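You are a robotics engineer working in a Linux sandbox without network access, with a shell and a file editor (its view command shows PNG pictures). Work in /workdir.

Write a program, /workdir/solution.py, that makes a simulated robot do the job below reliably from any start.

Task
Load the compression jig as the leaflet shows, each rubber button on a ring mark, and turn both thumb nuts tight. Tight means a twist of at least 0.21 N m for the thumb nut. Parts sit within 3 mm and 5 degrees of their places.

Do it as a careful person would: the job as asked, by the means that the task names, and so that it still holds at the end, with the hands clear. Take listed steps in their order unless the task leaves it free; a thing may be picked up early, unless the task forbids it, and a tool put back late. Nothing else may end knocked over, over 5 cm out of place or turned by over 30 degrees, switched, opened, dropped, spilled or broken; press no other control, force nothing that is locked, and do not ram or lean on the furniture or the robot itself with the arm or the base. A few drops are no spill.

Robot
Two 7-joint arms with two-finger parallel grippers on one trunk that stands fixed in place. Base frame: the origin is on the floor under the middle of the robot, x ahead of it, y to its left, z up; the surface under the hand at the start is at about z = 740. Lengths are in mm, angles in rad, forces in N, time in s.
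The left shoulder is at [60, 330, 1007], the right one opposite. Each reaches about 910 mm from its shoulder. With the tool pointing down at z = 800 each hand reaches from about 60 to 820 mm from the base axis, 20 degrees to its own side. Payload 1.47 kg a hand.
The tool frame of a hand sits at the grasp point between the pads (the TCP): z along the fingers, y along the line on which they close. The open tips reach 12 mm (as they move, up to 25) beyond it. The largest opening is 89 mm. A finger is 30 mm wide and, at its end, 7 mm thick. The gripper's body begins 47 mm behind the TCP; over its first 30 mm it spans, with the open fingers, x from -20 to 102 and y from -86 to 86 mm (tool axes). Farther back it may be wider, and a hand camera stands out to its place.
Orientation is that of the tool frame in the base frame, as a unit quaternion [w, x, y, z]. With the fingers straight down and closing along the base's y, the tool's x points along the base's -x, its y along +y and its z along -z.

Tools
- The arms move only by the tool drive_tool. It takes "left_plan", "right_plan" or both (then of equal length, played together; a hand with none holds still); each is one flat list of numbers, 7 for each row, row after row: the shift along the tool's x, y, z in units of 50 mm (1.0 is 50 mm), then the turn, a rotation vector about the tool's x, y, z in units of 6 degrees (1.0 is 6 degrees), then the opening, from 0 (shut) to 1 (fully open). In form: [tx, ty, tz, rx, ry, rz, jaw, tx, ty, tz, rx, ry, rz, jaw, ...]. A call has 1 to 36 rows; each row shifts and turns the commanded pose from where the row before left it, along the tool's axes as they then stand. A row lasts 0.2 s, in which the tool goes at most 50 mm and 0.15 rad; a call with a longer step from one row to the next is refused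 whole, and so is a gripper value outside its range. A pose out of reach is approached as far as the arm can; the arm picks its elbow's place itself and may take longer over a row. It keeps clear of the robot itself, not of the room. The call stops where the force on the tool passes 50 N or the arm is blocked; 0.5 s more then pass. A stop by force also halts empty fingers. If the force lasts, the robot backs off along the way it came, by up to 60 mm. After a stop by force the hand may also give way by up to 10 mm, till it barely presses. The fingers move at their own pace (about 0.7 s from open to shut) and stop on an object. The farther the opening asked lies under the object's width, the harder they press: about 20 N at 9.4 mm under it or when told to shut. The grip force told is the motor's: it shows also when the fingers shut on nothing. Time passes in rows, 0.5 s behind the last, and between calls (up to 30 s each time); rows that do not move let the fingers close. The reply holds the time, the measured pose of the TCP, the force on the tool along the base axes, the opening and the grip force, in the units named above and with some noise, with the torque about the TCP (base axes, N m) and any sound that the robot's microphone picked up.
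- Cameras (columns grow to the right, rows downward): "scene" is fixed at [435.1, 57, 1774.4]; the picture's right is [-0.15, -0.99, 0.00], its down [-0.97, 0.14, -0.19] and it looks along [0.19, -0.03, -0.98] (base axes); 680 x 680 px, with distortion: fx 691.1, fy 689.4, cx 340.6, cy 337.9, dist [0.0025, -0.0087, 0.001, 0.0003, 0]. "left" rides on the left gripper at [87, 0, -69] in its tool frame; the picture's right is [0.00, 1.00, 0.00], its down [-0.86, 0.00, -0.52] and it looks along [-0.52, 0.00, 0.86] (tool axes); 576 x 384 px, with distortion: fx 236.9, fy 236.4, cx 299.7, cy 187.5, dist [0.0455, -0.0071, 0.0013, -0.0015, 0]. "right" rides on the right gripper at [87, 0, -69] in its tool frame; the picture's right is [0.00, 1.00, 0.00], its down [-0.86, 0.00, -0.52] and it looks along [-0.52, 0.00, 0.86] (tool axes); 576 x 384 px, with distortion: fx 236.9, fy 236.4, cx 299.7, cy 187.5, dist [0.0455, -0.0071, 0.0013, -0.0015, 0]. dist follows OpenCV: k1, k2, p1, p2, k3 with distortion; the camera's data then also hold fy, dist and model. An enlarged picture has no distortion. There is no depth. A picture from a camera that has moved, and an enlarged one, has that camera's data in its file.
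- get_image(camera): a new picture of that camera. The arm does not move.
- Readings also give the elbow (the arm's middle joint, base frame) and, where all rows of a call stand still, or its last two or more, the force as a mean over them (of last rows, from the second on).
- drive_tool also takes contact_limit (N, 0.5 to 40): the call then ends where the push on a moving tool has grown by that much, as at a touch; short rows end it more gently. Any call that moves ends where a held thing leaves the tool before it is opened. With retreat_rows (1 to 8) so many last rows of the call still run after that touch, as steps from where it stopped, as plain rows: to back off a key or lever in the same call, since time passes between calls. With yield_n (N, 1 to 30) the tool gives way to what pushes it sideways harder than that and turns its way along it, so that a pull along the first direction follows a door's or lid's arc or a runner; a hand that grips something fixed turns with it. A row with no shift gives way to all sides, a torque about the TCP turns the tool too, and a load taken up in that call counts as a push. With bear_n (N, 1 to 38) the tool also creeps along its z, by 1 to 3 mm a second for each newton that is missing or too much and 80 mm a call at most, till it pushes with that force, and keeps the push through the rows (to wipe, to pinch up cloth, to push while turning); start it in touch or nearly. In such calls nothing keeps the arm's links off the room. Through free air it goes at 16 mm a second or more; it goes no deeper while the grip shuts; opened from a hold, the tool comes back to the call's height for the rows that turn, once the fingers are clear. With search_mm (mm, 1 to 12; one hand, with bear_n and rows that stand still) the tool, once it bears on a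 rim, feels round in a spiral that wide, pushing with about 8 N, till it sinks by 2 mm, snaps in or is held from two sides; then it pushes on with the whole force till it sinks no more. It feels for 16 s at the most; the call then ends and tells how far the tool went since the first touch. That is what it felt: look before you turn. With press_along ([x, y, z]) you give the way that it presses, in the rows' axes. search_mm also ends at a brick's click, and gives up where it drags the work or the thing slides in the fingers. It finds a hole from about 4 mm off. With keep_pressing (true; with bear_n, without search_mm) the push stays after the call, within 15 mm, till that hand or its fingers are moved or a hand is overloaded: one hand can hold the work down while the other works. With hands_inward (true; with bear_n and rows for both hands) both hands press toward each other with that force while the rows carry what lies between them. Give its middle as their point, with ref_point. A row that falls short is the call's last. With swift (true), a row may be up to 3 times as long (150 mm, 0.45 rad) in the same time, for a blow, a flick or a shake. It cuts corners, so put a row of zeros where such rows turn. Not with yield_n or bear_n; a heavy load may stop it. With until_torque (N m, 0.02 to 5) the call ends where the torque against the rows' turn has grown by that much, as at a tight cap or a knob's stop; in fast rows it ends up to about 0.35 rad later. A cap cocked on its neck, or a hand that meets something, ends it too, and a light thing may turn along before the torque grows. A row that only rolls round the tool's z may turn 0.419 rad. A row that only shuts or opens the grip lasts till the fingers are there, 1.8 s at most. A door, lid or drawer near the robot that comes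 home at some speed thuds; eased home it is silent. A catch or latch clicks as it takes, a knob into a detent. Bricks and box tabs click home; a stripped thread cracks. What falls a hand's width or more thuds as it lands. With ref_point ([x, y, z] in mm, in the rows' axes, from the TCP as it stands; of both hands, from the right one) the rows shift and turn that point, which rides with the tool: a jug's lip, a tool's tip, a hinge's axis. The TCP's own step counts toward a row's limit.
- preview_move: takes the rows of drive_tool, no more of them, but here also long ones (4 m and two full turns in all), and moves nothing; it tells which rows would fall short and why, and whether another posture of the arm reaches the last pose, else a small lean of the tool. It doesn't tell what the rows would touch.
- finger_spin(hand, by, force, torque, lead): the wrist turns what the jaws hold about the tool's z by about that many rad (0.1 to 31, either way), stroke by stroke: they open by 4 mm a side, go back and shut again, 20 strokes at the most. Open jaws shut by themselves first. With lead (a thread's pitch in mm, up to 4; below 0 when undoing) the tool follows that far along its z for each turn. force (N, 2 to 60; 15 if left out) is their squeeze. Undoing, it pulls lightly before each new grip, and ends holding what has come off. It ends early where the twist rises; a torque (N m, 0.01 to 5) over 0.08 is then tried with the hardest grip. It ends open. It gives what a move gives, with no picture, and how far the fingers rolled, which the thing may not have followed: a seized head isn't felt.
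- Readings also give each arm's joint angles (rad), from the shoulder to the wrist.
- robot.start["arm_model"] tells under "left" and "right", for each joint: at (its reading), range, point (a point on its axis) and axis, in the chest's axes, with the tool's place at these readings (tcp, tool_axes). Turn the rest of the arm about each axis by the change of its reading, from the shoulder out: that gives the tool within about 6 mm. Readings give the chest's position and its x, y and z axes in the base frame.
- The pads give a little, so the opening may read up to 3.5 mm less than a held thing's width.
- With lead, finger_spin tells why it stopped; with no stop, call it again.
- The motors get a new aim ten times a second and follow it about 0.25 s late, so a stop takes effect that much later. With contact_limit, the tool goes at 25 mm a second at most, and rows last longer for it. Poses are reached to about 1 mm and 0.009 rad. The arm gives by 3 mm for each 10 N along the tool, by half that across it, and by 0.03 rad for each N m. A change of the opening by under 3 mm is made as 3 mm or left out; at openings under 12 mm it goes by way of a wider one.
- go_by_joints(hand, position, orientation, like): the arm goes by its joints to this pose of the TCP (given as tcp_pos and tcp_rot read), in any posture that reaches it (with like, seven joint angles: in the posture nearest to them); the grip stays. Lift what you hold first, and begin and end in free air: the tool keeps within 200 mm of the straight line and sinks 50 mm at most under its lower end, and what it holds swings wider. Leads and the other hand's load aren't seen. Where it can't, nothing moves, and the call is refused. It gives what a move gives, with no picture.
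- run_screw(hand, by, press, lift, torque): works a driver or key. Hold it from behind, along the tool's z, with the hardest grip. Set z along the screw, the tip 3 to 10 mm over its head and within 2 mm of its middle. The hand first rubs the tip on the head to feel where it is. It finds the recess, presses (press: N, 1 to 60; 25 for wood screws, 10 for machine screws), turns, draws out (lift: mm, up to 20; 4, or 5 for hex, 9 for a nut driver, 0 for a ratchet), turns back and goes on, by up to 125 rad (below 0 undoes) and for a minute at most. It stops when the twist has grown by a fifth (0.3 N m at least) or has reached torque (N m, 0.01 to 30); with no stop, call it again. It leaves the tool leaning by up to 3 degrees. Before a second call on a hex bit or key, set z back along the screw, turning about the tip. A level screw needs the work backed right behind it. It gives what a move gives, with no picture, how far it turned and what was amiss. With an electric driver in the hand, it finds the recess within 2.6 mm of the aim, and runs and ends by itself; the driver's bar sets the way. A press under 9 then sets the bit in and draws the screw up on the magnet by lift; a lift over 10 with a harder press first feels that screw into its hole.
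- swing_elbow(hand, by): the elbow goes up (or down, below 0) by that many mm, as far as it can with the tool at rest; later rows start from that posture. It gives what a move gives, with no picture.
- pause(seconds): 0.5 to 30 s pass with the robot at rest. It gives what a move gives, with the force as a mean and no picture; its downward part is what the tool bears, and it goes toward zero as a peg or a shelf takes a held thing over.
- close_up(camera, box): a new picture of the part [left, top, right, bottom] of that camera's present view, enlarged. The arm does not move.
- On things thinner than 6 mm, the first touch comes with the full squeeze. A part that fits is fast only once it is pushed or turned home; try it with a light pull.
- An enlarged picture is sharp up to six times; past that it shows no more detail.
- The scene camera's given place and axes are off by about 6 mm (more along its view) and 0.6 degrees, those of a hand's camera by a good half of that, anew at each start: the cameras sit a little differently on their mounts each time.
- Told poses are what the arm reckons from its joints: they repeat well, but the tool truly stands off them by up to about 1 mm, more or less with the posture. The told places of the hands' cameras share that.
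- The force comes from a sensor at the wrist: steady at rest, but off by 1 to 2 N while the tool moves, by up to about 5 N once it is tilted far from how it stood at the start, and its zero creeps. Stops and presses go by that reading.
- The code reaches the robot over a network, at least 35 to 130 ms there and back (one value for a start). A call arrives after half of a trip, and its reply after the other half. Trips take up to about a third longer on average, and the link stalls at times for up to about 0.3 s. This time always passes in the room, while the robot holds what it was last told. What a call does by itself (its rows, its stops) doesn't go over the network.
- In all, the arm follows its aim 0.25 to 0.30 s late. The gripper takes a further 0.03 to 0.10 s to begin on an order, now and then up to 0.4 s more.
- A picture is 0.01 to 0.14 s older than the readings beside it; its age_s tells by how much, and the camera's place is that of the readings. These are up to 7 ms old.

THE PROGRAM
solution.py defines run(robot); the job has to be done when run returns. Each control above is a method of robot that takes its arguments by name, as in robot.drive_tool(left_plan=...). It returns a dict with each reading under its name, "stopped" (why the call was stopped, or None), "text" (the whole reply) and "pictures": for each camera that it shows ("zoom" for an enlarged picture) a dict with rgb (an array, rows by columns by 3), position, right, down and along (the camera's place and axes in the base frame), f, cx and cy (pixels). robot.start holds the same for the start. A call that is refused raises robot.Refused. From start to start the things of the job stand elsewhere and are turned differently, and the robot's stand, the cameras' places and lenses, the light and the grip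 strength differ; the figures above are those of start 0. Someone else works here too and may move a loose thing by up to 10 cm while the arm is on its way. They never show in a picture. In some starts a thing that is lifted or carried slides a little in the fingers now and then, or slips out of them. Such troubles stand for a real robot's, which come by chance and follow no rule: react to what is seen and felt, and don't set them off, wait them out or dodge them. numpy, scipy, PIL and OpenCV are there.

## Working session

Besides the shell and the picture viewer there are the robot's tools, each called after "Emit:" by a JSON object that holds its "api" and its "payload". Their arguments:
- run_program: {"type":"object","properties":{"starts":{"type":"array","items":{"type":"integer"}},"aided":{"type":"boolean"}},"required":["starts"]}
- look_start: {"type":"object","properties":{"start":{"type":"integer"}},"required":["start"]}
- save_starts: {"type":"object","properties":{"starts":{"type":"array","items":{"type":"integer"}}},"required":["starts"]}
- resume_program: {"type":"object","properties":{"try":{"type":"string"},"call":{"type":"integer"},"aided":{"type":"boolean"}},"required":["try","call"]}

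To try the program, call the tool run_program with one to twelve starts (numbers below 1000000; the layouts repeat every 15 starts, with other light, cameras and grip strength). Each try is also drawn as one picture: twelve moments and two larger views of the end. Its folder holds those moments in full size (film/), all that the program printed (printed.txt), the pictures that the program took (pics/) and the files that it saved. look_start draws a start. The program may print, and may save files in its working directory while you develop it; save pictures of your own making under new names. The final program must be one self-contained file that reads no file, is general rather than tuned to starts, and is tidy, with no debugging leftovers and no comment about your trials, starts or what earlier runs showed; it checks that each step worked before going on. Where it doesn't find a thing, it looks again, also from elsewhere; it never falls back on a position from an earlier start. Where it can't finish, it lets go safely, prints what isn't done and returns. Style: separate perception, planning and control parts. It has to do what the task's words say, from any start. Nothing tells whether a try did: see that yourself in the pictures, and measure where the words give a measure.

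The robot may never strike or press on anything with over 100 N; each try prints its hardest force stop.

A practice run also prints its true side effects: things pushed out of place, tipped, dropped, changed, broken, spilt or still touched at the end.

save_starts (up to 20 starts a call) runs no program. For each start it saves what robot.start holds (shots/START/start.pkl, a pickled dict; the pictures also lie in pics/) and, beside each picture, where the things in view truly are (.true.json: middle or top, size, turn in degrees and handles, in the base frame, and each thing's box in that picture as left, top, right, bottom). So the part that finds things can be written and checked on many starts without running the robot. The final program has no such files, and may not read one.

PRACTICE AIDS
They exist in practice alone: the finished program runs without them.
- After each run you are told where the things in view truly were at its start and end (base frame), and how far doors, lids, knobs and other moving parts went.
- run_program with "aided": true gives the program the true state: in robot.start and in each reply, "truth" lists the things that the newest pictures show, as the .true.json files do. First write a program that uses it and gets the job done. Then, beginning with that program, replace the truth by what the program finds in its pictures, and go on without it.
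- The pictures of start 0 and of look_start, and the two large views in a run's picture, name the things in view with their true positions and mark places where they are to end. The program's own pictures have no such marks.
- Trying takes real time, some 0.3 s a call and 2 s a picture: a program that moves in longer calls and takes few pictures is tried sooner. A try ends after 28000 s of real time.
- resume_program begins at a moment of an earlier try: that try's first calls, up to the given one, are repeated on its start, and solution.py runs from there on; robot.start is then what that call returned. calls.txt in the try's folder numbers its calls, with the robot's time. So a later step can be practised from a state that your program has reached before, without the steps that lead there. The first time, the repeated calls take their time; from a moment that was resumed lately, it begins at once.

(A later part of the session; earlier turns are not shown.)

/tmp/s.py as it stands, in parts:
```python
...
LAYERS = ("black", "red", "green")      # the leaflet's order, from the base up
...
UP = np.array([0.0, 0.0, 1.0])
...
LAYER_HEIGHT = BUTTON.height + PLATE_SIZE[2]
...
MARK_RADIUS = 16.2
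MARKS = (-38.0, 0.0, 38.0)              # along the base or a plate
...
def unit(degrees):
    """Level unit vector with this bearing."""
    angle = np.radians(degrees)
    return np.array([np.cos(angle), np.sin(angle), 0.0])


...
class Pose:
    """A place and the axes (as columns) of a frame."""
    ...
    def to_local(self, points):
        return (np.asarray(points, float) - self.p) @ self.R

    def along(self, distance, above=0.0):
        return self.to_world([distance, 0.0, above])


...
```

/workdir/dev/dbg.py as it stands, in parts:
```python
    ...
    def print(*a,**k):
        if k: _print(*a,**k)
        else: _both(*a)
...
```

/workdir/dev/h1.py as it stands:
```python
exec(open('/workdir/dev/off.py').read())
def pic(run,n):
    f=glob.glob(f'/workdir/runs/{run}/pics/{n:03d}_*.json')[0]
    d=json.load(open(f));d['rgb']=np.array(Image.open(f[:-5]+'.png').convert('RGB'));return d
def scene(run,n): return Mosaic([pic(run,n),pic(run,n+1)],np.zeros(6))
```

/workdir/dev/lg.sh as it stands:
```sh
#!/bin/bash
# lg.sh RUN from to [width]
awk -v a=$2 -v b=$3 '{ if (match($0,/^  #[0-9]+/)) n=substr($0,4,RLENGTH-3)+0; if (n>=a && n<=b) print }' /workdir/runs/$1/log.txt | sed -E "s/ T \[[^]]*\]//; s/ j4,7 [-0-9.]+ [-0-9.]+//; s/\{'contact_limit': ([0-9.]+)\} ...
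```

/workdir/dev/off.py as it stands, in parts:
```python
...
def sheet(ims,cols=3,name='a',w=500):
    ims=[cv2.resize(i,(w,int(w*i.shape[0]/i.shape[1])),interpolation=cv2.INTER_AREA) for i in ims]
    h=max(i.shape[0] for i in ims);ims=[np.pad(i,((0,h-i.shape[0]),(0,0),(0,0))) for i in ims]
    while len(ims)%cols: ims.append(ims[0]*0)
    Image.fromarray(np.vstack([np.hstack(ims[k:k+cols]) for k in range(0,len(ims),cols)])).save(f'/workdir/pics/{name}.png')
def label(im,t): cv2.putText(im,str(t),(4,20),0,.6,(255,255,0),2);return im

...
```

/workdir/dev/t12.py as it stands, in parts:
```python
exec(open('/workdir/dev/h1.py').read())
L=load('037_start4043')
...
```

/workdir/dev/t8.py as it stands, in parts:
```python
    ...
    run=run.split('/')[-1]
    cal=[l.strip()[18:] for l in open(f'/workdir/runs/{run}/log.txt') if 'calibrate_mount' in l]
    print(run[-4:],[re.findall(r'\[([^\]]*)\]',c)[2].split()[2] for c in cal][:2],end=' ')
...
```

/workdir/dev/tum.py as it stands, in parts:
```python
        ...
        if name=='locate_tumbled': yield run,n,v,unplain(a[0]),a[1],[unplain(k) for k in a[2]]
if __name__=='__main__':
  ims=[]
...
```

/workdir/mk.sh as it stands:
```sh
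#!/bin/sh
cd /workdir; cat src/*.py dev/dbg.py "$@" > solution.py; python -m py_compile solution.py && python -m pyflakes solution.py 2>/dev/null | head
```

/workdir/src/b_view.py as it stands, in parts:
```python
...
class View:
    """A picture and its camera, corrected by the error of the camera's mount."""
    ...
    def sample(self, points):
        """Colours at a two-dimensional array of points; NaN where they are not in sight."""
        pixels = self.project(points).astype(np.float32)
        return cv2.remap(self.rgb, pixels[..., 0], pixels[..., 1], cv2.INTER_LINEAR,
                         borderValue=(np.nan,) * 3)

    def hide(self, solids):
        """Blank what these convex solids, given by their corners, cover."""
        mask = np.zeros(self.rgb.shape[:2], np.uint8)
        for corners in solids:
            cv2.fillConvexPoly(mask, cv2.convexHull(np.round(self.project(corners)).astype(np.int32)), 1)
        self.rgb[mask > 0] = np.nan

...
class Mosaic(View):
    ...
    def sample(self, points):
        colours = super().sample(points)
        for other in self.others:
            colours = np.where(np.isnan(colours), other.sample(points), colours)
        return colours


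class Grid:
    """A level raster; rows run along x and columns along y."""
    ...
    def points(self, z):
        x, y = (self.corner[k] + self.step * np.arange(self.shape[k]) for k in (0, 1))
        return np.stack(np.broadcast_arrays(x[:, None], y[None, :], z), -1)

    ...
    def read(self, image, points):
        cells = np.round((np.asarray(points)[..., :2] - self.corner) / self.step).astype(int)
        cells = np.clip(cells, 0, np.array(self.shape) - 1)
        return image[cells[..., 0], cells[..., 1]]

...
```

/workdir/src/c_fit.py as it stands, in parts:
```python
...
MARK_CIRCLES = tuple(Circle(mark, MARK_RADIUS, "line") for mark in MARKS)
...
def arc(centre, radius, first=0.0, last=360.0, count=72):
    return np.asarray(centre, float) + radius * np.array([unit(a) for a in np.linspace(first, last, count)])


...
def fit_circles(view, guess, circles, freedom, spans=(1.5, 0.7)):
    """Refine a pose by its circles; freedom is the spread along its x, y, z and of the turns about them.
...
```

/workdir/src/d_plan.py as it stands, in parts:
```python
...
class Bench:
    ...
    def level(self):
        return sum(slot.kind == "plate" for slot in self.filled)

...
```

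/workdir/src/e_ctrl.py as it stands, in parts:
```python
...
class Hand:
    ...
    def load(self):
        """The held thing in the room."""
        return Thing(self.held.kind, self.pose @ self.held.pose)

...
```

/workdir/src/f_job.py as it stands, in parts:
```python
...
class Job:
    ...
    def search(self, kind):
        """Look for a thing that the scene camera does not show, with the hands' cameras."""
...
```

Emit:
{"api": "run_program", "payload": {"starts": [5100,5101,5102,5103,5104,5105,5106,5107,5108,5109,5110,5111], "aided": false}}

```text
start 5100: the program ran to its end; ended at 1222 s after 479 calls; force stops 0; side effects: none; picture: runs/042_start5100/film.png
truly, at the start (base frame, mm): jig base middle [758.0, -15.0, 785.0], turned -90.0 degrees; rubber button middle [619.0, -177.0, 746.0], turned -78.0 degrees; rubber button middle [570.0, -150.0, 746.0], turned -88.0 degrees; rubber button middle [862.0, -235.0, 746.0], turned -67.0 degrees; spacer ring middle [534.0, 43.0, 745.0], turned -93.0 degrees; spacer ring middle [620.0, 90.0, 745.0], turned -91.0 degrees; steel plate middle [581.0, 238.0, 758.0], turned -95.0 degrees; rubber button middle [704.0, -238.0, 746.0], turned -66.0 degrees; rubber button middle [750.0, -325.0, 746.0], turned -79.0 degrees; rubber button middle [755.0, -161.0, 746.0], turned -61.0 degrees; spacer ring middle [529.0, -21.0, 745.0], turned -92.0 degrees; spacer ring middle [583.0, 11.0, 745.0], turned -108.0 degrees; steel plate middle [660.0, 230.0, 758.0], turned -95.0 degrees; rubber button middle [526.0, -200.0, 746.0], turned -74.0 degrees; rubber button middle [701.0, -185.0, 746.0], turned -96.0 degrees; rubber button middle [771.0, -277.0, 746.0], turned -91.0 degrees
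truly, at the end (base frame, mm): jig base middle [718.0, -3.0, 785.0], turned -90.0 degrees; steel plate middle [718.0, -3.0, 812.0], turned -90.0 degrees; steel plate middle [719.0, -3.0, 792.0], turned -90.0 degrees; steel plate middle [719.0, -3.0, 772.0], turned -90.0 degrees; thumb nut middle [719.0, -75.0, 825.0], turned -162.0 degrees; thumb nut middle [718.0, 69.0, 824.0], turned -92.0 degrees; locking pin middle [600.0, -460.0, 748.0], turned -90.0 degrees; locking pin middle [600.0, -515.0, 748.0], turned -90.0 degrees; support anvil middle [713.0, -478.0, 771.0], turned -90.0 degrees; loading beam middle [588.0, -720.0, 755.0], turned -90.0 degrees; support anvil middle [713.0, -542.0, 771.0], turned -90.0 degrees; plate rest middle [660.0, 230.0, 747.0], turned -95.0 degrees
real 1352 s, cpu 30 s

start 5101: the program ran to its end; ended at 1247 s after 493 calls; force stops 0; side effects: none; picture: runs/042_start5101/film.png
truly, at the start (base frame, mm): jig base middle [758.0, -15.0, 785.0], turned -90.0 degrees; rubber button middle [619.0, -185.0, 746.0], turned -105.0 degrees; rubber button middle [707.0, -241.0, 746.0], turned -100.0 degrees; rubber button middle [804.0, -338.0, 746.0], turned -90.0 degrees; spacer ring middle [516.0, 39.0, 745.0], turned -90.0 degrees; spacer ring middle [668.0, 65.0, 745.0], turned -75.0 degrees; steel plate middle [593.0, 208.0, 758.0], turned -84.0 degrees; rubber button middle [594.0, -238.0, 746.0], turned -97.0 degrees; rubber button middle [714.0, -300.0, 746.0], turned -79.0 degrees; rubber button middle [768.0, -171.0, 746.0], turned -101.0 degrees; spacer ring middle [675.0, -116.0, 745.0], turned -116.0 degrees; spacer ring middle [647.0, 7.0, 745.0], turned -104.0 degrees; steel plate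 middle [673.0, 215.0, 758.0], turned -84.0 degrees; rubber button middle [530.0, -226.0, 746.0], turned -88.0 degrees; rubber button middle [566.0, -55.0, 746.0], turned -91.0 degrees; rubber button middle [784.0, -222.0, 746.0], turned -79.0 degrees
truly, at the end (base frame, mm): jig base middle [720.0, 0.0, 785.0], turned -90.0 degrees; steel plate middle [720.0, -1.0, 813.0], turned -90.0 degrees; spacer ring middle [720.0, -72.0, 801.0], turned -118.0 degrees; spacer ring middle [721.0, -72.0, 781.0], turned -116.0 degrees; steel plate middle [721.0, -1.0, 772.0], turned -90.0 degrees; steel plate middle [719.0, -1.0, 792.0], turned -90.0 degrees; thumb nut middle [720.0, -72.0, 825.0], turned -111.0 degrees; thumb nut middle [720.0, 72.0, 826.0], turned 131.0 degrees; locking pin middle [600.0, -460.0, 748.0], turned -90.0 degrees; locking pin middle [600.0, -515.0, 748.0], turned -90.0 degrees; support anvil middle [713.0, -478.0, 771.0], turned -90.0 degrees; loading beam middle [588.0, -720.0, 755.0], turned -90.0 degrees; support anvil middle [713.0, -542.0, 771.0], turned -90.0 degrees; plate rest middle [673.0, 215.0, 747.0], turned -84.0 degrees
real 1431 s, cpu 36 s

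start 5102: the program ran to its end; ended at 1283 s after 494 calls; force stops 0; side effects: none; picture: runs/042_start5102/film.png
truly, at the start (base frame, mm): jig base middle [758.0, -15.0, 785.0], turned -90.0 degrees; rubber button middle [583.0, -69.0, 746.0], turned -63.0 degrees; rubber button middle [820.0, -284.0, 746.0], turned -75.0 degrees; rubber button middle [781.0, -336.0, 746.0], turned -68.0 degrees; spacer ring middle [682.0, 78.0, 745.0], turned -72.0 degrees; spacer ring middle [688.0, -34.0, 745.0], turned -80.0 degrees; steel plate middle [569.0, 245.0, 758.0], turned -98.0 degrees; rubber button middle [634.0, -215.0, 746.0], turned -96.0 degrees; rubber button middle [570.0, -225.0, 746.0], turned -109.0 degrees; rubber button middle [678.0, -111.0, 746.0], turned -91.0 degrees; spacer ring middle [598.0, 97.0, 745.0], turned -97.0 degrees; spacer ring middle [636.0, 36.0, 745.0], turned -102.0 degrees; steel plate middle [648.0, 233.0, 758.0], turned -98.0 degrees; rubber button middle [711.0, -363.0, 746.0], turned -96.0 degrees; rubber button middle [752.0, -188.0, 746.0], turned -54.0 degrees; rubber button middle [744.0, -268.0, 746.0], turned -83.0 degrees
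truly, at the end (base frame, mm): jig base middle [720.0, -1.0, 785.0], turned -89.0 degrees; spacer ring middle [721.0, -73.0, 761.0], turned -71.0 degrees; steel plate middle [720.0, -1.0, 812.0], turned -89.0 degrees; spacer ring middle [721.0, -73.0, 781.0], turned -112.0 degrees; steel plate middle [719.0, -1.0, 792.0], turned -89.0 degrees; spacer ring middle [721.0, -73.0, 801.0], turned -90.0 degrees; steel plate middle [721.0, -2.0, 772.0], turned -89.0 degrees; thumb nut middle [721.0, -73.0, 825.0], turned -109.0 degrees; thumb nut middle [719.0, 71.0, 824.0], turned -107.0 degrees; locking pin middle [600.0, -460.0, 748.0], turned -90.0 degrees; locking pin middle [600.0, -515.0, 748.0], turned -90.0 degrees; support anvil middle [713.0, -478.0, 771.0], turned -90.0 degrees; plate rest middle [648.0, 233.0, 747.0], turned -98.0 degrees; loading beam middle [588.0, -720.0, 755.0], turned -90.0 degrees
real 1377 s, cpu 35 s

start 5103: the program ran to its end; ended at 1236 s after 481 calls; force stops 0; side effects: none; picture: runs/042_start5103/film.png
truly, at the start (base frame, mm): jig base middle [758.0, -15.0, 785.0], turned -90.0 degrees; rubber button middle [534.0, -107.0, 746.0], turned -76.0 degrees; rubber button middle [675.0, -242.0, 746.0], turned -65.0 degrees; rubber button middle [878.0, -248.0, 746.0], turned -86.0 degrees; spacer ring middle [678.0, 82.0, 745.0], turned -101.0 degrees; spacer ring middle [681.0, 16.0, 745.0], turned -86.0 degrees; steel plate middle [583.0, 249.0, 758.0], turned -99.0 degrees; rubber button middle [543.0, -233.0, 746.0], turned -92.0 degrees; rubber button middle [692.0, -326.0, 746.0], turned -88.0 degrees; rubber button middle [834.0, -196.0, 746.0], turned -76.0 degrees; spacer ring middle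 [589.0, 59.0, 745.0], turned -113.0 degrees; spacer ring middle [636.0, 14.0, 745.0], turned -112.0 degrees; steel plate middle [662.0, 237.0, 758.0], turned -99.0 degrees; rubber button middle [624.0, -340.0, 746.0], turned -110.0 degrees; rubber button middle [732.0, -146.0, 746.0], turned -94.0 degrees; rubber button middle [774.0, -257.0, 746.0], turned -95.0 degrees
truly, at the end (base frame, mm): jig base middle [719.0, 0.0, 785.0], turned -90.0 degrees; steel plate middle [718.0, -1.0, 812.0], turned -90.0 degrees; steel plate middle [719.0, -1.0, 792.0], turned -90.0 degrees; steel plate middle [719.0, 0.0, 772.0], turned -90.0 degrees; thumb nut middle [719.0, 72.0, 824.0], turned -134.0 degrees; thumb nut middle [719.0, -72.0, 825.0], turned -95.0 degrees; locking pin middle [600.0, -460.0, 748.0], turned -90.0 degrees; locking pin middle [600.0, -515.0, 748.0], turned -90.0 degrees; support anvil middle [713.0, -478.0, 771.0], turned -90.0 degrees; loading beam middle [588.0, -720.0, 755.0], turned -90.0 degrees; plate rest middle [662.0, 237.0, 747.0], turned -99.0 degrees; support anvil middle [713.0, -542.0, 771.0], turned -90.0 degrees
real 1355 s, cpu 36 s

start 5104: the program ran to its end; ended at 1282 s after 506 calls; force stops 0; side effects: none; picture: runs/042_start5104/film.png
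truly, at the start (base frame, mm): jig base middle [758.0, -15.0, 785.0], turned -90.0 degrees; rubber button middle [592.0, -194.0, 746.0], turned -93.0 degrees; rubber button middle [665.0, -241.0, 746.0], turned -90.0 degrees; rubber button middle [794.0, -347.0, 746.0], turned -121.0 degrees; spacer ring middle [674.0, 47.0, 745.0], turned -84.0 degrees; spacer ring middle [592.0, 64.0, 745.0], turned -87.0 degrees; steel plate middle [600.0, 223.0, 758.0], turned -82.0 degrees; rubber button middle [641.0, -188.0, 746.0], turned -103.0 degrees; rubber button middle [563.0, -269.0, 746.0], turned -125.0 degrees; rubber button middle [769.0, -184.0, 746.0], turned -80.0 degrees; spacer ring middle [540.0, 13.0, 745.0], turned -80.0 degrees; spacer ring middle [635.0, -1.0, 745.0], turned -88.0 degrees; steel plate middle [679.0, 233.0, 758.0], turned -82.0 degrees; rubber button middle [717.0, -368.0, 746.0], turned -109.0 degrees; rubber button middle [700.0, -170.0, 746.0], turned -97.0 degrees; rubber button middle [769.0, -257.0, 746.0], turned -108.0 degrees
truly, at the end (base frame, mm): jig base middle [721.0, -1.0, 785.0], turned -90.0 degrees; steel plate middle [722.0, -2.0, 812.0], turned -90.0 degrees; spacer ring middle [721.0, -73.0, 781.0], turned -97.0 degrees; steel plate middle [720.0, -1.0, 772.0], turned -90.0 degrees; steel plate middle [721.0, -2.0, 792.0], turned -91.0 degrees; thumb nut middle [721.0, 71.0, 825.0], turned -83.0 degrees; thumb nut middle [721.0, -73.0, 825.0], turned -99.0 degrees; locking pin middle [600.0, -460.0, 748.0], turned -90.0 degrees; locking pin middle [600.0, -515.0, 748.0], turned -90.0 degrees; support anvil middle [713.0, -478.0, 771.0], turned -90.0 degrees; loading beam middle [588.0, -720.0, 755.0], turned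 -90.0 degrees; plate rest middle [679.0, 233.0, 747.0], turned -82.0 degrees
real 1378 s, cpu 38 s

start 5105: the program ran to its end; ended at 1357 s after 549 calls; force stops 0; side effects: none; picture: runs/042_start5105/film.png
truly, at the start (base frame, mm): jig base middle [758.0, -15.0, 785.0], turned -90.0 degrees; rubber button middle [613.0, -183.0, 746.0], turned -61.0 degrees; rubber button middle [711.0, -255.0, 746.0], turned -86.0 degrees; rubber button middle [839.0, -216.0, 746.0], turned -99.0 degrees; spacer ring middle [524.0, -1.0, 745.0], turned -96.0 degrees; spacer ring middle [669.0, 70.0, 745.0], turned -83.0 degrees; steel plate middle [571.0, 246.0, 758.0], turned -101.0 degrees; rubber button middle [531.0, -206.0, 746.0], turned -100.0 degrees; rubber button middle [730.0, -317.0, 746.0], turned -102.0 degrees; rubber button middle [761.0, -188.0, 746.0], turned -77.0 degrees; spacer ring middle [674.0, 5.0, 745.0], turned -94.0 degrees; spacer ring middle [614.0, 3.0, 745.0], turned -79.0 degrees; steel plate middle [649.0, 230.0, 758.0], turned -101.0 degrees; rubber button middle [612.0, -332.0, 746.0], turned -54.0 degrees; rubber button middle [708.0, -178.0, 746.0], turned -82.0 degrees; rubber button middle [796.0, -273.0, 746.0], turned -120.0 degrees
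truly, at the end (base frame, mm): jig base middle [720.0, -3.0, 785.0], turned -90.0 degrees; steel plate middle [720.0, -3.0, 812.0], turned 90.0 degrees; spacer ring middle [720.0, -75.0, 801.0], turned -97.0 degrees; steel plate middle [720.0, -3.0, 792.0], turned 90.0 degrees; steel plate middle [721.0, -2.0, 772.0], turned 90.0 degrees; thumb nut middle [719.0, 69.0, 825.0], turned -83.0 degrees; thumb nut middle [720.0, -75.0, 825.0], turned -126.0 degrees; locking pin middle [600.0, -460.0, 748.0], turned -90.0 degrees; locking pin middle [600.0, -515.0, 748.0], turned -90.0 degrees; support anvil middle [713.0, -478.0, 771.0], turned -90.0 degrees; plate rest middle [649.0, 230.0, 747.0], turned -101.0 degrees; loading beam middle [588.0, -720.0, 755.0], turned -90.0 degrees
#168 Setback: the jaws did not close on the spacer part
real 1455 s, cpu 50 s

start 5106: the program ran to its end; ended at 1406 s after 557 calls; force stops 0; side effects: none; picture: runs/042_start5106/film.png
truly, at the start (base frame, mm): jig base middle [758.0, -15.0, 785.0], turned -90.0 degrees; rubber button middle [606.0, -165.0, 746.0], turned -103.0 degrees; rubber button middle [553.0, -204.0, 746.0], turned -90.0 degrees; rubber button middle [816.0, -202.0, 746.0], turned -91.0 degrees; spacer ring middle [553.0, 113.0, 745.0], turned -65.0 degrees; spacer ring middle [674.0, -7.0, 745.0], turned -97.0 degrees; steel plate middle [623.0, 236.0, 758.0], turned -97.0 degrees; rubber button middle [639.0, -224.0, 746.0], turned -85.0 degrees; rubber button middle [703.0, -243.0, 746.0], turned -89.0 degrees; rubber button middle [755.0, -191.0, 746.0], turned -92.0 degrees; spacer ring middle [631.0, 65.0, 745.0], turned -106.0 degrees; spacer ring middle [692.0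, 88.0, 745.0], turned -92.0 degrees; steel plate middle [702.0, 226.0, 758.0], turned -97.0 degrees; rubber button middle [689.0, -342.0, 746.0], turned -90.0 degrees; rubber button middle [691.0, -159.0, 746.0], turned -91.0 degrees; rubber button middle [769.0, -268.0, 746.0], turned -98.0 degrees
truly, at the end (base frame, mm): jig base middle [720.0, -1.0, 785.0], turned -90.0 degrees; steel plate middle [719.0, -1.0, 813.0], turned -91.0 degrees; steel plate middle [720.0, -2.0, 772.0], turned -91.0 degrees; steel plate middle [719.0, -2.0, 792.0], turned -90.0 degrees; thumb nut middle [719.0, -73.0, 825.0], turned 35.0 degrees; thumb nut middle [720.0, 71.0, 825.0], turned 27.0 degrees; locking pin middle [600.0, -460.0, 748.0], turned -90.0 degrees; locking pin middle [600.0, -515.0, 748.0], turned -90.0 degrees; loading beam middle [588.0, -720.0, 755.0], turned -90.0 degrees
#219 Setback: the jaws did not close on the red part
real 1595 s, cpu 46 s

start 5107: the program ran to its end; ended at 1246 s after 508 calls; force stops 0; side effects: none; picture: runs/042_start5107/film.png
truly, at the start (base frame, mm): jig base middle [758.0, -15.0, 785.0], turned -90.0 degrees; rubber button middle [579.0, -139.0, 746.0], turned -91.0 degrees; rubber button middle [815.0, -284.0, 746.0], turned -100.0 degrees; rubber button middle [754.0, -340.0, 746.0], turned -73.0 degrees; spacer ring middle [539.0, 83.0, 745.0], turned -53.0 degrees; spacer ring middle [674.0, -28.0, 745.0], turned -101.0 degrees; steel plate middle [610.0, 229.0, 758.0], turned -89.0 degrees; rubber button middle [623.0, -217.0, 746.0], turned -69.0 degrees; rubber button middle [697.0, -247.0, 746.0], turned -117.0 degrees; rubber button middle [766.0, -179.0, 746.0], turned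 -93.0 degrees; spacer ring middle [585.0, 31.0, 745.0], turned -53.0 degrees; spacer ring middle [664.0, 51.0, 745.0], turned -90.0 degrees; steel plate middle [690.0, 231.0, 758.0], turned -89.0 degrees; rubber button middle [545.0, -292.0, 746.0], turned -64.0 degrees; rubber button middle [690.0, -171.0, 746.0], turned -97.0 degrees; rubber button middle [761.0, -283.0, 746.0], turned -65.0 degrees
truly, at the end (base frame, mm): jig base middle [720.0, -3.0, 785.0], turned -90.0 degrees; steel plate middle [720.0, -2.0, 813.0], turned -91.0 degrees; steel plate middle [720.0, -3.0, 772.0], turned -91.0 degrees; steel plate middle [720.0, -2.0, 792.0], turned -90.0 degrees; thumb nut middle [720.0, 69.0, 825.0], turned 97.0 degrees; thumb nut middle [719.0, -75.0, 825.0], turned -89.0 degrees; locking pin middle [600.0, -460.0, 748.0], turned -90.0 degrees
#130 Setback: the jaws did not close on the black part
real 1380 s, cpu 41 s

start 5108: the program ran to its end; ended at 1318 s after 525 calls; force stops 0; side effects: none; picture: runs/042_start5108/film.png
truly, at the start (base frame, mm): jig base middle [758.0, -15.0, 785.0], turned -90.0 degrees; rubber button middle [575.0, -173.0, 746.0], turned -92.0 degrees; rubber button middle [705.0, -248.0, 746.0], turned -91.0 degrees; rubber button middle [741.0, -340.0, 746.0], turned -63.0 degrees; spacer ring middle [688.0, 24.0, 745.0], turned -97.0 degrees; spacer ring middle [646.0, 73.0, 745.0], turned -85.0 degrees; steel plate middle [623.0, 195.0, 758.0], turned -78.0 degrees; rubber button middle [596.0, -239.0, 746.0], turned -96.0 degrees; rubber button middle [681.0, -300.0, 746.0], turned -108.0 degrees; rubber button middle [738.0, -186.0, 746.0], turned -87.0 degrees; spacer ring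 middle [540.0, 77.0, 745.0], turned -119.0 degrees; spacer ring middle [593.0, 13.0, 745.0], turned -127.0 degrees; steel plate middle [701.0, 211.0, 758.0], turned -78.0 degrees; rubber button middle [596.0, -314.0, 746.0], turned -92.0 degrees; rubber button middle [805.0, -237.0, 746.0], turned -82.0 degrees; rubber button middle [755.0, -252.0, 746.0], turned -100.0 degrees
truly, at the end (base frame, mm): jig base middle [720.0, -2.0, 785.0], turned -90.0 degrees; steel plate middle [720.0, -2.0, 792.0], turned -90.0 degrees; spacer ring middle [719.0, -74.0, 801.0], turned -137.0 degrees; steel plate middle [720.0, -2.0, 772.0], turned -90.0 degrees; spacer ring middle [719.0, -74.0, 781.0], turned -88.0 degrees; steel plate middle [719.0, -1.0, 812.0], turned -90.0 degrees; thumb nut middle [720.0, -74.0, 825.0], turned -134.0 degrees; thumb nut middle [720.0, 70.0, 825.0], turned -73.0 degrees; locking pin middle [600.0, -460.0, 748.0], turned -90.0 degrees; locking pin middle [600.0, -515.0, 748.0], turned -90.0 degrees; loading beam middle [588.0, -720.0, 755.0], turned -90.0 degrees
real 1460 s, cpu 43 s

start 5109: the program ran to its end; ended at 1252 s after 501 calls; force stops 0; side effects: none; picture: runs/042_start5109/film.png
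truly, at the start (base frame, mm): jig base middle [758.0, -15.0, 785.0], turned -90.0 degrees; rubber button middle [571.0, -190.0, 746.0], turned -86.0 degrees; rubber button middle [674.0, -238.0, 746.0], turned -97.0 degrees; rubber button middle [782.0, -330.0, 746.0], turned -109.0 degrees; spacer ring middle [680.0, -42.0, 745.0], turned -102.0 degrees; spacer ring middle [678.0, 24.0, 745.0], turned -90.0 degrees; steel plate middle [559.0, 199.0, 758.0], turned -87.0 degrees; rubber button middle [616.0, -254.0, 746.0], turned -97.0 degrees; rubber button middle [682.0, -300.0, 746.0], turned -57.0 degrees; rubber button middle [740.0, -177.0, 746.0], turned -67.0 degrees; spacer ring middle [536.0, 2.0, 745.0], turned -118.0 degrees; spacer ring middle [600.0, 62.0, 745.0], turned -66.0 degrees; steel plate middle [639.0, 204.0, 758.0], turned -87.0 degrees; rubber button middle [699.0, -360.0, 746.0], turned -111.0 degrees; rubber button middle [665.0, -189.0, 746.0], turned -105.0 degrees; rubber button middle [792.0, -178.0, 746.0], turned -107.0 degrees
truly, at the end (base frame, mm): jig base middle [719.0, 0.0, 785.0], turned -90.0 degrees; steel plate middle [720.0, 0.0, 813.0], turned -91.0 degrees; steel plate middle [719.0, 0.0, 792.0], turned -90.0 degrees; steel plate middle [719.0, -1.0, 772.0], turned -90.0 degrees; thumb nut middle [720.0, 72.0, 825.0], turned 123.0 degrees; thumb nut middle [719.0, -72.0, 825.0], turned -4.0 degrees; locking pin middle [600.0, -460.0, 748.0], turned -90.0 degrees; locking pin middle [600.0, -515.0, 748.0], turned -90.0 degrees; support anvil middle [713.0, -478.0, 771.0], turned -90.0 degrees; loading beam middle [588.0, -720.0, 755.0], turned -90.0 degrees; plate rest middle [639.0, 204.0, 747.0], turned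 -87.0 degrees
#177 Setback: the spacer part has left the left hand
real 1359 s, cpu 40 s

start 5110: the program ran to its end; ended at 1252 s after 503 calls; force stops 0; side effects: none; picture: runs/042_start5110/film.png
truly, at the start (base frame, mm): jig base middle [758.0, -15.0, 785.0], turned -90.0 degrees; rubber button middle [548.0, -152.0, 746.0], turned -69.0 degrees; rubber button middle [701.0, -240.0, 746.0], turned -104.0 degrees; rubber button middle [762.0, -312.0, 746.0], turned -124.0 degrees; spacer ring middle [545.0, 67.0, 745.0], turned -97.0 degrees; spacer ring middle [674.0, 11.0, 745.0], turned -91.0 degrees; steel plate middle [603.0, 193.0, 758.0], turned -81.0 degrees; rubber button middle [563.0, -253.0, 746.0], turned -72.0 degrees; rubber button middle [704.0, -319.0, 746.0], turned -60.0 degrees; rubber button middle [815.0, -193.0, 746.0], turned -60.0 degrees; spacer ring middle [591.0, 24.0, 745.0], turned -63.0 degrees; spacer ring middle [651.0, 68.0, 745.0], turned -112.0 degrees; steel plate middle [682.0, 206.0, 758.0], turned -81.0 degrees; rubber button middle [648.0, -266.0, 746.0], turned -91.0 degrees; rubber button middle [734.0, -160.0, 746.0], turned -103.0 degrees; rubber button middle [824.0, -275.0, 746.0], turned -63.0 degrees
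truly, at the end (base frame, mm): jig base middle [721.0, -1.0, 785.0], turned -90.0 degrees; steel plate middle [721.0, -1.0, 812.0], turned -90.0 degrees; steel plate middle [721.0, -2.0, 772.0], turned -90.0 degrees; steel plate middle [720.0, -2.0, 792.0], turned -90.0 degrees; thumb nut middle [720.0, 71.0, 825.0], turned -9.0 degrees; thumb nut middle [721.0, -73.0, 824.0], turned -166.0 degrees; locking pin middle [600.0, -460.0, 748.0], turned -90.0 degrees; locking pin middle [600.0, -515.0, 748.0], turned -90.0 degrees; support anvil middle [713.0, -478.0, 771.0], turned -90.0 degrees; loading beam middle [588.0, -720.0, 755.0], turned -90.0 degrees
#323 Setback: the green part is no longer where it was
real 1394 s, cpu 41 s

start 5111: the program ran to its end; ended at 1192 s after 492 calls; force stops 0; side effects: none; picture: runs/042_start5111/film.png
truly, at the start (base frame, mm): jig base middle [758.0, -15.0, 785.0], turned -90.0 degrees; rubber button middle [636.0, -190.0, 746.0], turned -62.0 degrees; rubber button middle [707.0, -251.0, 746.0], turned -97.0 degrees; rubber button middle [762.0, -340.0, 746.0], turned -66.0 degrees; spacer ring middle [682.0, -53.0, 745.0], turned -86.0 degrees; spacer ring middle [680.0, 67.0, 745.0], turned -111.0 degrees; steel plate middle [545.0, 191.0, 758.0], turned -90.0 degrees; rubber button middle [569.0, -217.0, 746.0], turned -101.0 degrees; rubber button middle [681.0, -353.0, 746.0], turned -111.0 degrees; rubber button middle [738.0, -167.0, 746.0], turned -104.0 degrees; spacer ring middle [552.0, 8.0, 745.0], turned -123.0 degrees; spacer ring middle [672.0, 8.0, 745.0], turned -104.0 degrees; steel plate middle [625.0, 191.0, 758.0], turned -90.0 degrees; rubber button middle [586.0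, -294.0, 746.0], turned -79.0 degrees; rubber button middle [687.0, -199.0, 746.0], turned -90.0 degrees; rubber button middle [790.0, -263.0, 746.0], turned -86.0 degrees
truly, at the end (base frame, mm): jig base middle [719.0, -4.0, 785.0], turned -90.0 degrees; spacer ring middle [718.0, -76.0, 761.0], turned -106.0 degrees; steel plate middle [719.0, -5.0, 813.0], turned -91.0 degrees; spacer ring middle [718.0, -76.0, 800.0], turned -102.0 degrees; steel plate middle [719.0, -5.0, 792.0], turned -90.0 degrees; spacer ring middle [719.0, -76.0, 781.0], turned -111.0 degrees; steel plate middle [720.0, -4.0, 772.0], turned -90.0 degrees; thumb nut middle [720.0, 67.0, 826.0], turned -102.0 degrees; thumb nut middle [719.0, -77.0, 824.0], turned -173.0 degrees; locking pin middle [600.0, -460.0, 748.0], turned -90.0 degrees; locking pin middle [600.0, -515.0, 748.0], turned -90.0 degrees; support anvil middle [713.0, -478.0, 771.0], turned -90.0 degrees; plate rest middle [625.0, 191.0, 747.0], turned -90.0 degrees; loading beam middle [588.0, -720.0, 755.0], turned -90.0 degrees
real 1338 s, cpu 38 s
```

```bash
cd /workdir; cat > dev/ver7.py <<'E'
import sys,glob,re,numpy as np
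num=lambda s:[float(x) for x in re.findall(r'-?\d+\.?\d*',s)]
allo=[]
for d in sorted(glob.glob(sys.argv[1])):
    L=open(d+'/log.txt').read().split('\n')
    jig=None;last={};cur=[]
    for l in L:
        if '= locate_jig' in l: jig=num(l)[:4];cur=[]
        m=re.match(r'    = locate_round_part (black|red|green) ',l)
        if m and jig:
            p=np.array(num(l)[:2])-jig[:2];u=np.array([np.cos(np.radians(jig[3])),np.sin(np.radians(jig[3]))])
            cur.append(min(np.linalg.norm(p-k*38*u) for k in(-1,0,1)));last[m.group(1)]=list(cur)
    sp=[l for l in L if ' finge ' in l][-2:]
    f=lambda l:l.split()[2]+':'+('torque' if 'rose to the torque' in l else 'NO')+'/'+re.search(r"rolled': '([-\d.]+)",l).group(1)
    allo+=sum(last.values(),[])
    print(d[5:],' | '.join(' '.join('%.1f'%x for x in v) for v in last.values()),'  ',*map(f,sp))
print(np.percentile(allo,[50,90,99,100]))
E
python dev/ver7.py 'runs/042*'
```

```text
042_start5100 0.5 1.2 0.5 | 0.6 0.8 0.8 | 1.7 1.0 0.5    r:torque/2.217 l:torque/0.0
042_start5101 1.9 1.3 0.8 | 0.8 2.4 1.7 | 0.7 0.7 0.0    l:torque/0.977 r:torque/0.367
042_start5102 1.7 1.4 0.6 | 2.0 0.4 1.3 | 0.9 1.0 0.1    l:torque/2.81 r:torque/0.279
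042_start5103 0.4 1.3 1.2 | 0.8 0.5 0.9 | 0.1 1.3 0.4    r:torque/2.548 l:torque/0.017
042_start5104 1.5 1.8 0.5 | 1.3 0.5 0.9 | 0.9 1.0 1.7    l:torque/2.548 r:torque/0.175
042_start5105 1.6 1.1 1.0 | 1.1 1.7 1.1 | 1.2 1.2 0.4    l:torque/3.002 r:torque/0.017
042_start5106 1.7 0.5 1.3 | 1.8 1.3 1.5 | 1.7 2.3 1.5    r:torque/0.367 l:torque/0.367
042_start5107 1.2 1.3 0.6 | 1.4 1.4 1.1 | 1.0 1.0 1.6    l:torque/2.688 r:torque/0.017
042_start5108 1.4 0.7 0.7 | 2.3 1.4 1.7 | 1.3 2.3 1.6    r:torque/1.169 l:torque/0.017
042_start5109 1.3 1.5 0.9 | 0.7 1.1 0.9 | 1.3 1.0 0.4    l:torque/2.967 r:torque/0.367
042_start5110 1.5 0.9 1.1 | 1.5 1.6 0.9 | 0.5 1.1 1.4    l:torque/1.03 r:torque/0.017
042_start5111 0.9 0.8 1.1 | 1.1 1.6 2.1 | 0.3 0.7 1.4    l:torque/1.466 r:torque/0.192
[1.09978935 1.71940896 2.34535702 2.38365266]
```

```bash
cd /workdir; for x in 5105:168 5106:219 5107:130; do r=042_start${x%:*}; n=${x#*:}; echo == $r; dev/lg.sh $r $((n-5)) $((n+12)) 200 | grep -E "upright|tumbled|Setback|survey|plan_fill|w 0.0|cl4" | cut -c1-260; grep "survey_bench" runs/$r/log.txt | tail -1 | cut -c1-330; done
```

```text
== 042_start5105
 = upright spa(625,-53)0.82 | nut(659,-114)0.91 nut(557,-96)0.87 spa(614,3)0.79
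 #167 r n6 [624.2 -52.6 767.7] F [-0.3, -0.4, 0.3] w 34.3 0.1 cl4.0 
 #168 r n1 [624.2 -52.6 767.8] F [-0.1, -0.1, 0.4] w 0.0 20.3 
!! Setback: the jaws did not close on the spacer part
 = survey_bench red(760,-192)0.97 red(729,-323)0.96 red(528,-211)0.96 gre(609,-338)0.95 gre(706,-181)0.95 gre(795,-277)0.95 nut(553,-99)0.95 nut(657,-120)0.95 spa(520,-3)0.91 spa(552,65)0.91 spa(611,2
 = plan_filling r spacer(611,2)>(719,-75) l4 h30/20 d0 r18.2/12.1
 = upright spa(614,3)0.80 | spa(575,-18)0.82 spa(555,65)0.80
    = survey_bench red(760,-192)0.97 red(729,-323)0.96 red(528,-211)0.96 gre(609,-338)0.95 gre(706,-181)0.95 gre(795,-277)0.95 nut(553,-99)0.95 nut(657,-120)0.95 spa(520,-3)0.91 spa(552,65)0.91 spa(611,2)0.91 spa(572,-19)0.90 pla(568,249)0.69 pla(648,234)0.61 bas(720,17)0.21 | 23 hints red(572,-468)0.00 spa(554,153)0.00 spa(633,
== 042_start5106
 = upright red(703,-243)0.92 | gre(768,-267)0.83
 #218 r n7 [701.4 -243.2 769. ] F [-0.1, -0.1, -0.1] w 38.4 0.0 cl4.0 
 #219 r n1 [701.5 -243.2 769. ] F [0.1, 0.1, 0.0] w 0.0 18.4 
!! Setback: the jaws did not close on the red part
 = survey_bench nut(557,-103)0.98 nut(632,4)0.98 red(734,-333)0.96 red(639,-222)0.96 gre(768,-266)0.95 gre(690,-158)0.94 gre(690,-339)0.94 spa(589,-31)0.83 spa(554,112)0.82 pla(624,234)0.67 pla(781,21
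 = plan_filling r red(734,-333)>(719,-1) l16 h0/69 d0 r19.5/9.8
 = upright red(735,-336)0.91 | gre(691,-342)0.90 gre(769,-268)0.83
    = survey_bench nut(557,-103)0.98 nut(632,4)0.98 red(734,-333)0.96 red(639,-222)0.96 gre(768,-266)0.95 gre(690,-158)0.94 gre(690,-339)0.94 spa(589,-31)0.83 spa(554,112)0.82 pla(624,234)0.67 pla(781,214)0.61 bas(728,1)0.55 | 11 hints spa(925,-339)0.00 red(576,-454)0.00 spa(617,142)0.00
== 042_start5107
 = upright bla(754,-339)0.90 | gre(762,-282)0.75
 #129 r n7 [750.9 -339.5 770.8] F [0.0, -0.6, 0.4] w 39.3 0.0 cl4.0 
 #130 r n1 [750.8 -339.5 770.8] F [0.1, -0.4, 0.4] w 0.0 21.4 
!! Setback: the jaws did not close on the black part
 = survey_bench red(623,-214)0.93 gre(546,-288)0.93 red(696,-244)0.93 nut(539,-161)0.93 gre(759,-280)0.92 gre(690,-169)0.92 red(764,-178)0.92 bla(786,-409)0.92 nut(565,-86)0.90 spa(542,84)0.81 spa(633
 = plan_filling r black(786,-409)>(719,36) l16 h-70/79 d0 r3.2/8.0
 = upright bla(790,-413)0.90 | 
    = survey_bench red(623,-214)0.93 gre(546,-288)0.93 red(696,-244)0.93 nut(539,-161)0.93 gre(759,-280)0.92 gre(690,-169)0.92 red(764,-178)0.92 bla(786,-409)0.92 nut(565,-86)0.90 spa(542,84)0.81 spa(633,-43)0.76 spa(654,94)0.74 spa(587,32)0.74 pla(613,229)0.64 pla(691,229)0.46 pla(769,229)0.37 bas(655,274)0.22 | 20 hints bla(61
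```

```bash
cd /workdir; cat > dev/t13.py <<'E'
exec(open('/workdir/dev/h1.py').read())
import re
num=lambda s:[float(x) for x in re.findall(r'-?\d+\.?\d*',s)]
def insp(run):
    out={};n=0
    for l in open(f'/workdir/runs/{run}/log.txt'):
        m=re.match(r'  #(\d+)',l)
        if m: n=int(m.group(1))
        if '= locate_jig' in l: jig=num(l)[:4];cur=[]
        m=re.match(r'    = locate_round_part (black|red|green) ',l)
        if m: cur.append(num(l)[:3]);out[m.group(1)]=(n,jig,list(cur))
    return out
if __name__=='__main__':
    ims=[]
    for run,k in (('042_start5101','red'),('042_start5108','green'),('042_start5101','black')):
        n,jig,bs=insp(run)[k];v=load(run)[n];lv=LAYERS.index(k)
        deck=Pose.level([*jig[:2],756+lv*LAYER_HEIGHT],jig[3])
        g=Grid(deck.p,(32,92),0.16);im=np.nan_to_num(v.sample(g.points(deck.p[2]))).astype(np.uint8).copy()
        for m in MARKS:
            for p in arc(deck.along(m),MARK_RADIUS,count=25):
                c=(p[:2]-g.corner)/g.step;cv2.circle(im,(int(c[1]),int(c[0])),2,(255,255,0),-1)
        ims.append(im[::-1,::-1].copy())
    sheet(ims,1,w=900)
E
python dev/t13.py
```

```text
(no output)
```

View /workdir/pics/a.png

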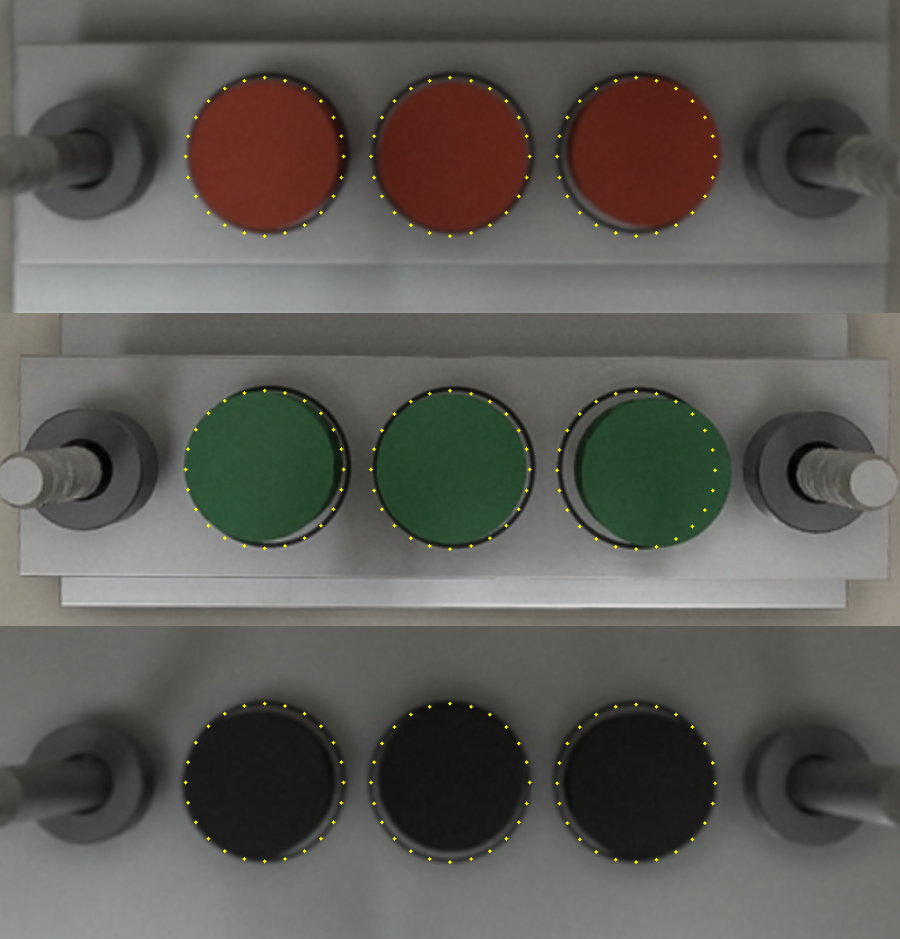

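```bash
cd /workdir; cat > dev/t14.py <<'E'
__name__='x'
exec(open('/workdir/dev/t13.py').read())
rows=[]
for d in sorted(glob.glob('/workdir/runs/'+sys.argv[1])):
    run=d.split('/')[-1];V=load(run);I=insp(run)
    mv={};held={};cur=None
    for l in open(d+'/log.txt'):
        m=re.match(r'    = plan_filling (\w) (black|red|green)\(.*>\((-?\d+),(-?\d+)\) l(\d+) h(-?\d+)/(-?\d+)',l)
        if m: cur=(m.group(2),round(int(m.group(4))/38));mv[cur]=(m.group(1),int(m.group(5)),int(m.group(7)))
        m=re.match(r'    = locate_held_part (black|red|green)',l)
        if m: held[cur]=num(l)[3:6]
    for k,(n,jig,bs) in I.items():
        v=V[n];lv=LAYERS.index(k);deck=Pose.level([*jig[:2],756+lv*LAYER_HEIGHT],jig[3])
        w=copy(v);w.rgb=v.rgb.copy()
        w.hide([np.concatenate([arc(b,14.3),arc(np.array(b)-UP*12.5,14.3)]) for b in bs]) if 0 else None
        p,s=fit_circles(w,deck,MARK_CIRCLES,np.array((2,2,0,0,0,1.)),(1.2,0.7))
        for b in bs:
            j=round(deck.to_local(b)[0]/38);e=np.array(b)-p.along(38*j);e2=np.array(b)-deck.along(38*j)
            side,lean,h=mv[k,j]
            rows.append((side=='l',lean,h,lv,j,s,e@unit(h),e@unit(h+90),np.hypot(*e[:2]),np.hypot(*e2[:2]),*(p.p-deck.p)[:2],e[0],e[1],*held[k,j]))
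R=np.array(rows);pickle.dump(R,open('/tmp/R.pkl','wb'))
print('share',np.percentile(R[:,5],[0,10,50]),'to ring',np.percentile(R[:,8],[50,90,100]),'to nominal',np.percentile(R[:,9],[50,90,100]))
for lv in range(3): m=R[:,3]==lv;print('level',lv,'ring-nominal',R[m,10:12].mean(0),R[m,10:12].std(0))
for s in (0,1):
  for j in (-1,0,1):
    m=(R[:,0]==s)&(R[:,4]==j)
    if m.sum(): print(s,j,m.sum(),'lean',R[m,1].mean().round(),'h',R[m,2].mean().round(),'ahead,aside',R[m,6:8].mean(0),R[m,6:8].std(0),'xy',R[m,12:14].mean(0),'held',R[m,14:].mean(0),R[m,14:].std(0))
E
python dev/t14.py '042*'
```

```text
share [0.73 0.76 0.85] to ring [0.94 1.51 1.92] to nominal [1.1  1.72 2.38]
level 0 ring-nominal [0.03 0.08] [0.11 0.09]
level 1 ring-nominal [ 0.23 -0.27] [0.47 0.57]
level 2 ring-nominal [ 0.06 -0.4 ] [0.42 0.44]
0 -1 27 lean 10.0 h 71.0 ahead,aside [ 0.08 -0.22] [0.63 0.72] xy [0.23 0.03] held [ 0.13  0.21 -0.06] [0.22 0.5  0.3 ]
0 0 36 lean 16.0 h 69.0 ahead,aside [-0.35 -0.6 ] [0.63 0.69] xy [ 0.44 -0.54] held [ 0.05  0.57 -0.04] [0.18 0.39 0.26]
0 1 33 lean 24.0 h 79.0 ahead,aside [-0.53 -0.42] [0.52 0.46] xy [ 0.32 -0.6 ] held [ 0.01  0.4  -0.06] [0.15 0.41 0.32]
1 -1 9 lean 24.0 h -80.0 ahead,aside [-0.49  0.52] [0.51 0.49] xy [0.43 0.58] held [-0.1  -0.36  0.  ] [0.11 0.63 0.  ]
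1 1 3 lean 12.0 h -80.0 ahead,aside [-0.15  0.62] [0.37 0.36] xy [0.58 0.26] held [ 0.1  -0.22  0.  ] [0.22 0.19 0.  ]
```

```bash
cd /workdir; tail -3 runs/042_start5101/calls.txt | cut -c1-150; python dev/rs.py 042_start5101:493:3; printf '\nTWIST=0.24\n' > dev/x7.py; ./mk.sh dev/x_state.py dev/x7.py; ls shots | tr '\n' ' '; cat > dev/t15.py <<'E'
exec(open('/workdir/dev/h1.py').read())
ims=[]
for s in range(15):
    d=[x for x in glob.glob('/workdir/shots/*') if int(x.split('/')[-1])%15==s][0]
    v=View(pickle.load(open(d+'/start.pkl','rb'))['pictures']['scene'])
    g=Grid((1000,30),(160,260),1.3);im=np.nan_to_num(v.sample(g.points(742.))).astype(np.uint8)[::-1,::-1].copy()
    ims.append(label(im,s))
sheet(ims,4,w=300)
E
python dev/t15.py
```

```text
491 1241.5 s finger_spin
492 1243.0 s drive_tool
493 1247.3 s drive_tool
0 1 10 1000 1001 1002 1003 1004 1005 1006 1007 1008 1009 1010 1011 1012 1013 1014 11 12 13 14 2 2015 2016 2017 2018 2019 3 4 5 6 7 8 9 
```

Emit:
{"api": "resume_program", "payload": {"try": "042_start5101", "call": 493, "aided": true}}

```text
start 5101: the program ran to its end; ended at 1352 s after 40 calls; force stops 0; side effects: none; picture: runs/043_start5101/film.png
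truly, at the start (base frame, mm): jig base middle [758.0, -15.0, 785.0], turned -90.0 degrees; rubber button middle [619.0, -185.0, 746.0], turned -105.0 degrees; rubber button middle [707.0, -241.0, 746.0], turned -100.0 degrees; rubber button middle [804.0, -338.0, 746.0], turned -90.0 degrees; spacer ring middle [516.0, 39.0, 745.0], turned -90.0 degrees; spacer ring middle [668.0, 65.0, 745.0], turned -75.0 degrees; steel plate middle [593.0, 208.0, 758.0], turned -84.0 degrees; rubber button middle [594.0, -238.0, 746.0], turned -97.0 degrees; rubber button middle [714.0, -300.0, 746.0], turned -79.0 degrees; rubber button middle [768.0, -171.0, 746.0], turned -101.0 degrees; spacer ring middle [675.0, -116.0, 745.0], turned -116.0 degrees; spacer ring middle [647.0, 7.0, 745.0], turned -104.0 degrees; steel plate middle [673.0, 215.0, 758.0], turned -84.0 degrees; rubber button middle [530.0, -226.0, 746.0], turned -88.0 degrees; rubber button middle [566.0, -55.0, 746.0], turned -91.0 degrees; rubber button middle [784.0, -222.0, 746.0], turned -79.0 degrees
truly, at the end (base frame, mm): jig base middle [720.0, 0.0, 785.0], turned -90.0 degrees; steel plate middle [720.0, -1.0, 813.0], turned -90.0 degrees; steel plate middle [721.0, -1.0, 772.0], turned -90.0 degrees; steel plate middle [719.0, 0.0, 792.0], turned -90.0 degrees; thumb nut middle [720.0, -72.0, 825.0], turned -112.0 degrees; thumb nut middle [720.0, 72.0, 826.0], turned 130.0 degrees; locking pin middle [600.0, -460.0, 748.0], turned -90.0 degrees; locking pin middle [600.0, -515.0, 748.0], turned -90.0 degrees; support anvil middle [713.0, -478.0, 771.0], turned -90.0 degrees; loading beam middle [588.0, -720.0, 755.0], turned -90.0 degrees; support anvil middle [713.0, -542.0, 771.0],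 turned -90.0 degrees; plate rest middle [673.0, 215.0, 747.0], turned -84.0 degrees
real 104 s, cpu 6 s
```

```bash
cd /workdir; grep -E "finge" runs/043_start5101/log.txt | sed -E "s/ T \[[^]]*\]//; s/ j4,7 [-0-9.]+ [-0-9.]+//; s/'hand': '[a-z]+', //" | cut -c1-260
```

```text
  #27 finge l t1320 n0 [719.7  72.  843.4] F [0.2, 0.1, -0.2] w 44.4 0.1 {'by': 2.532696264422941, 'lead': 1.5, 'torque': 0.24} {'stopped': 'the twist at the wrist rose to the torque asked for', 'fingers rolled': '0.017', 'strokes': '2'}
  #34 finge r t1346 n0 [721.8 -72.5 843.6] F [0.1, 0.0, -0.4] w 44.8 0.0 {'by': 1.9068167436294894, 'lead': 1.5, 'torque': 0.24} {'stopped': 'the twist at the wrist rose to the torque asked for', 'fingers rolled': '0.367', 'strokes': '2'}
```

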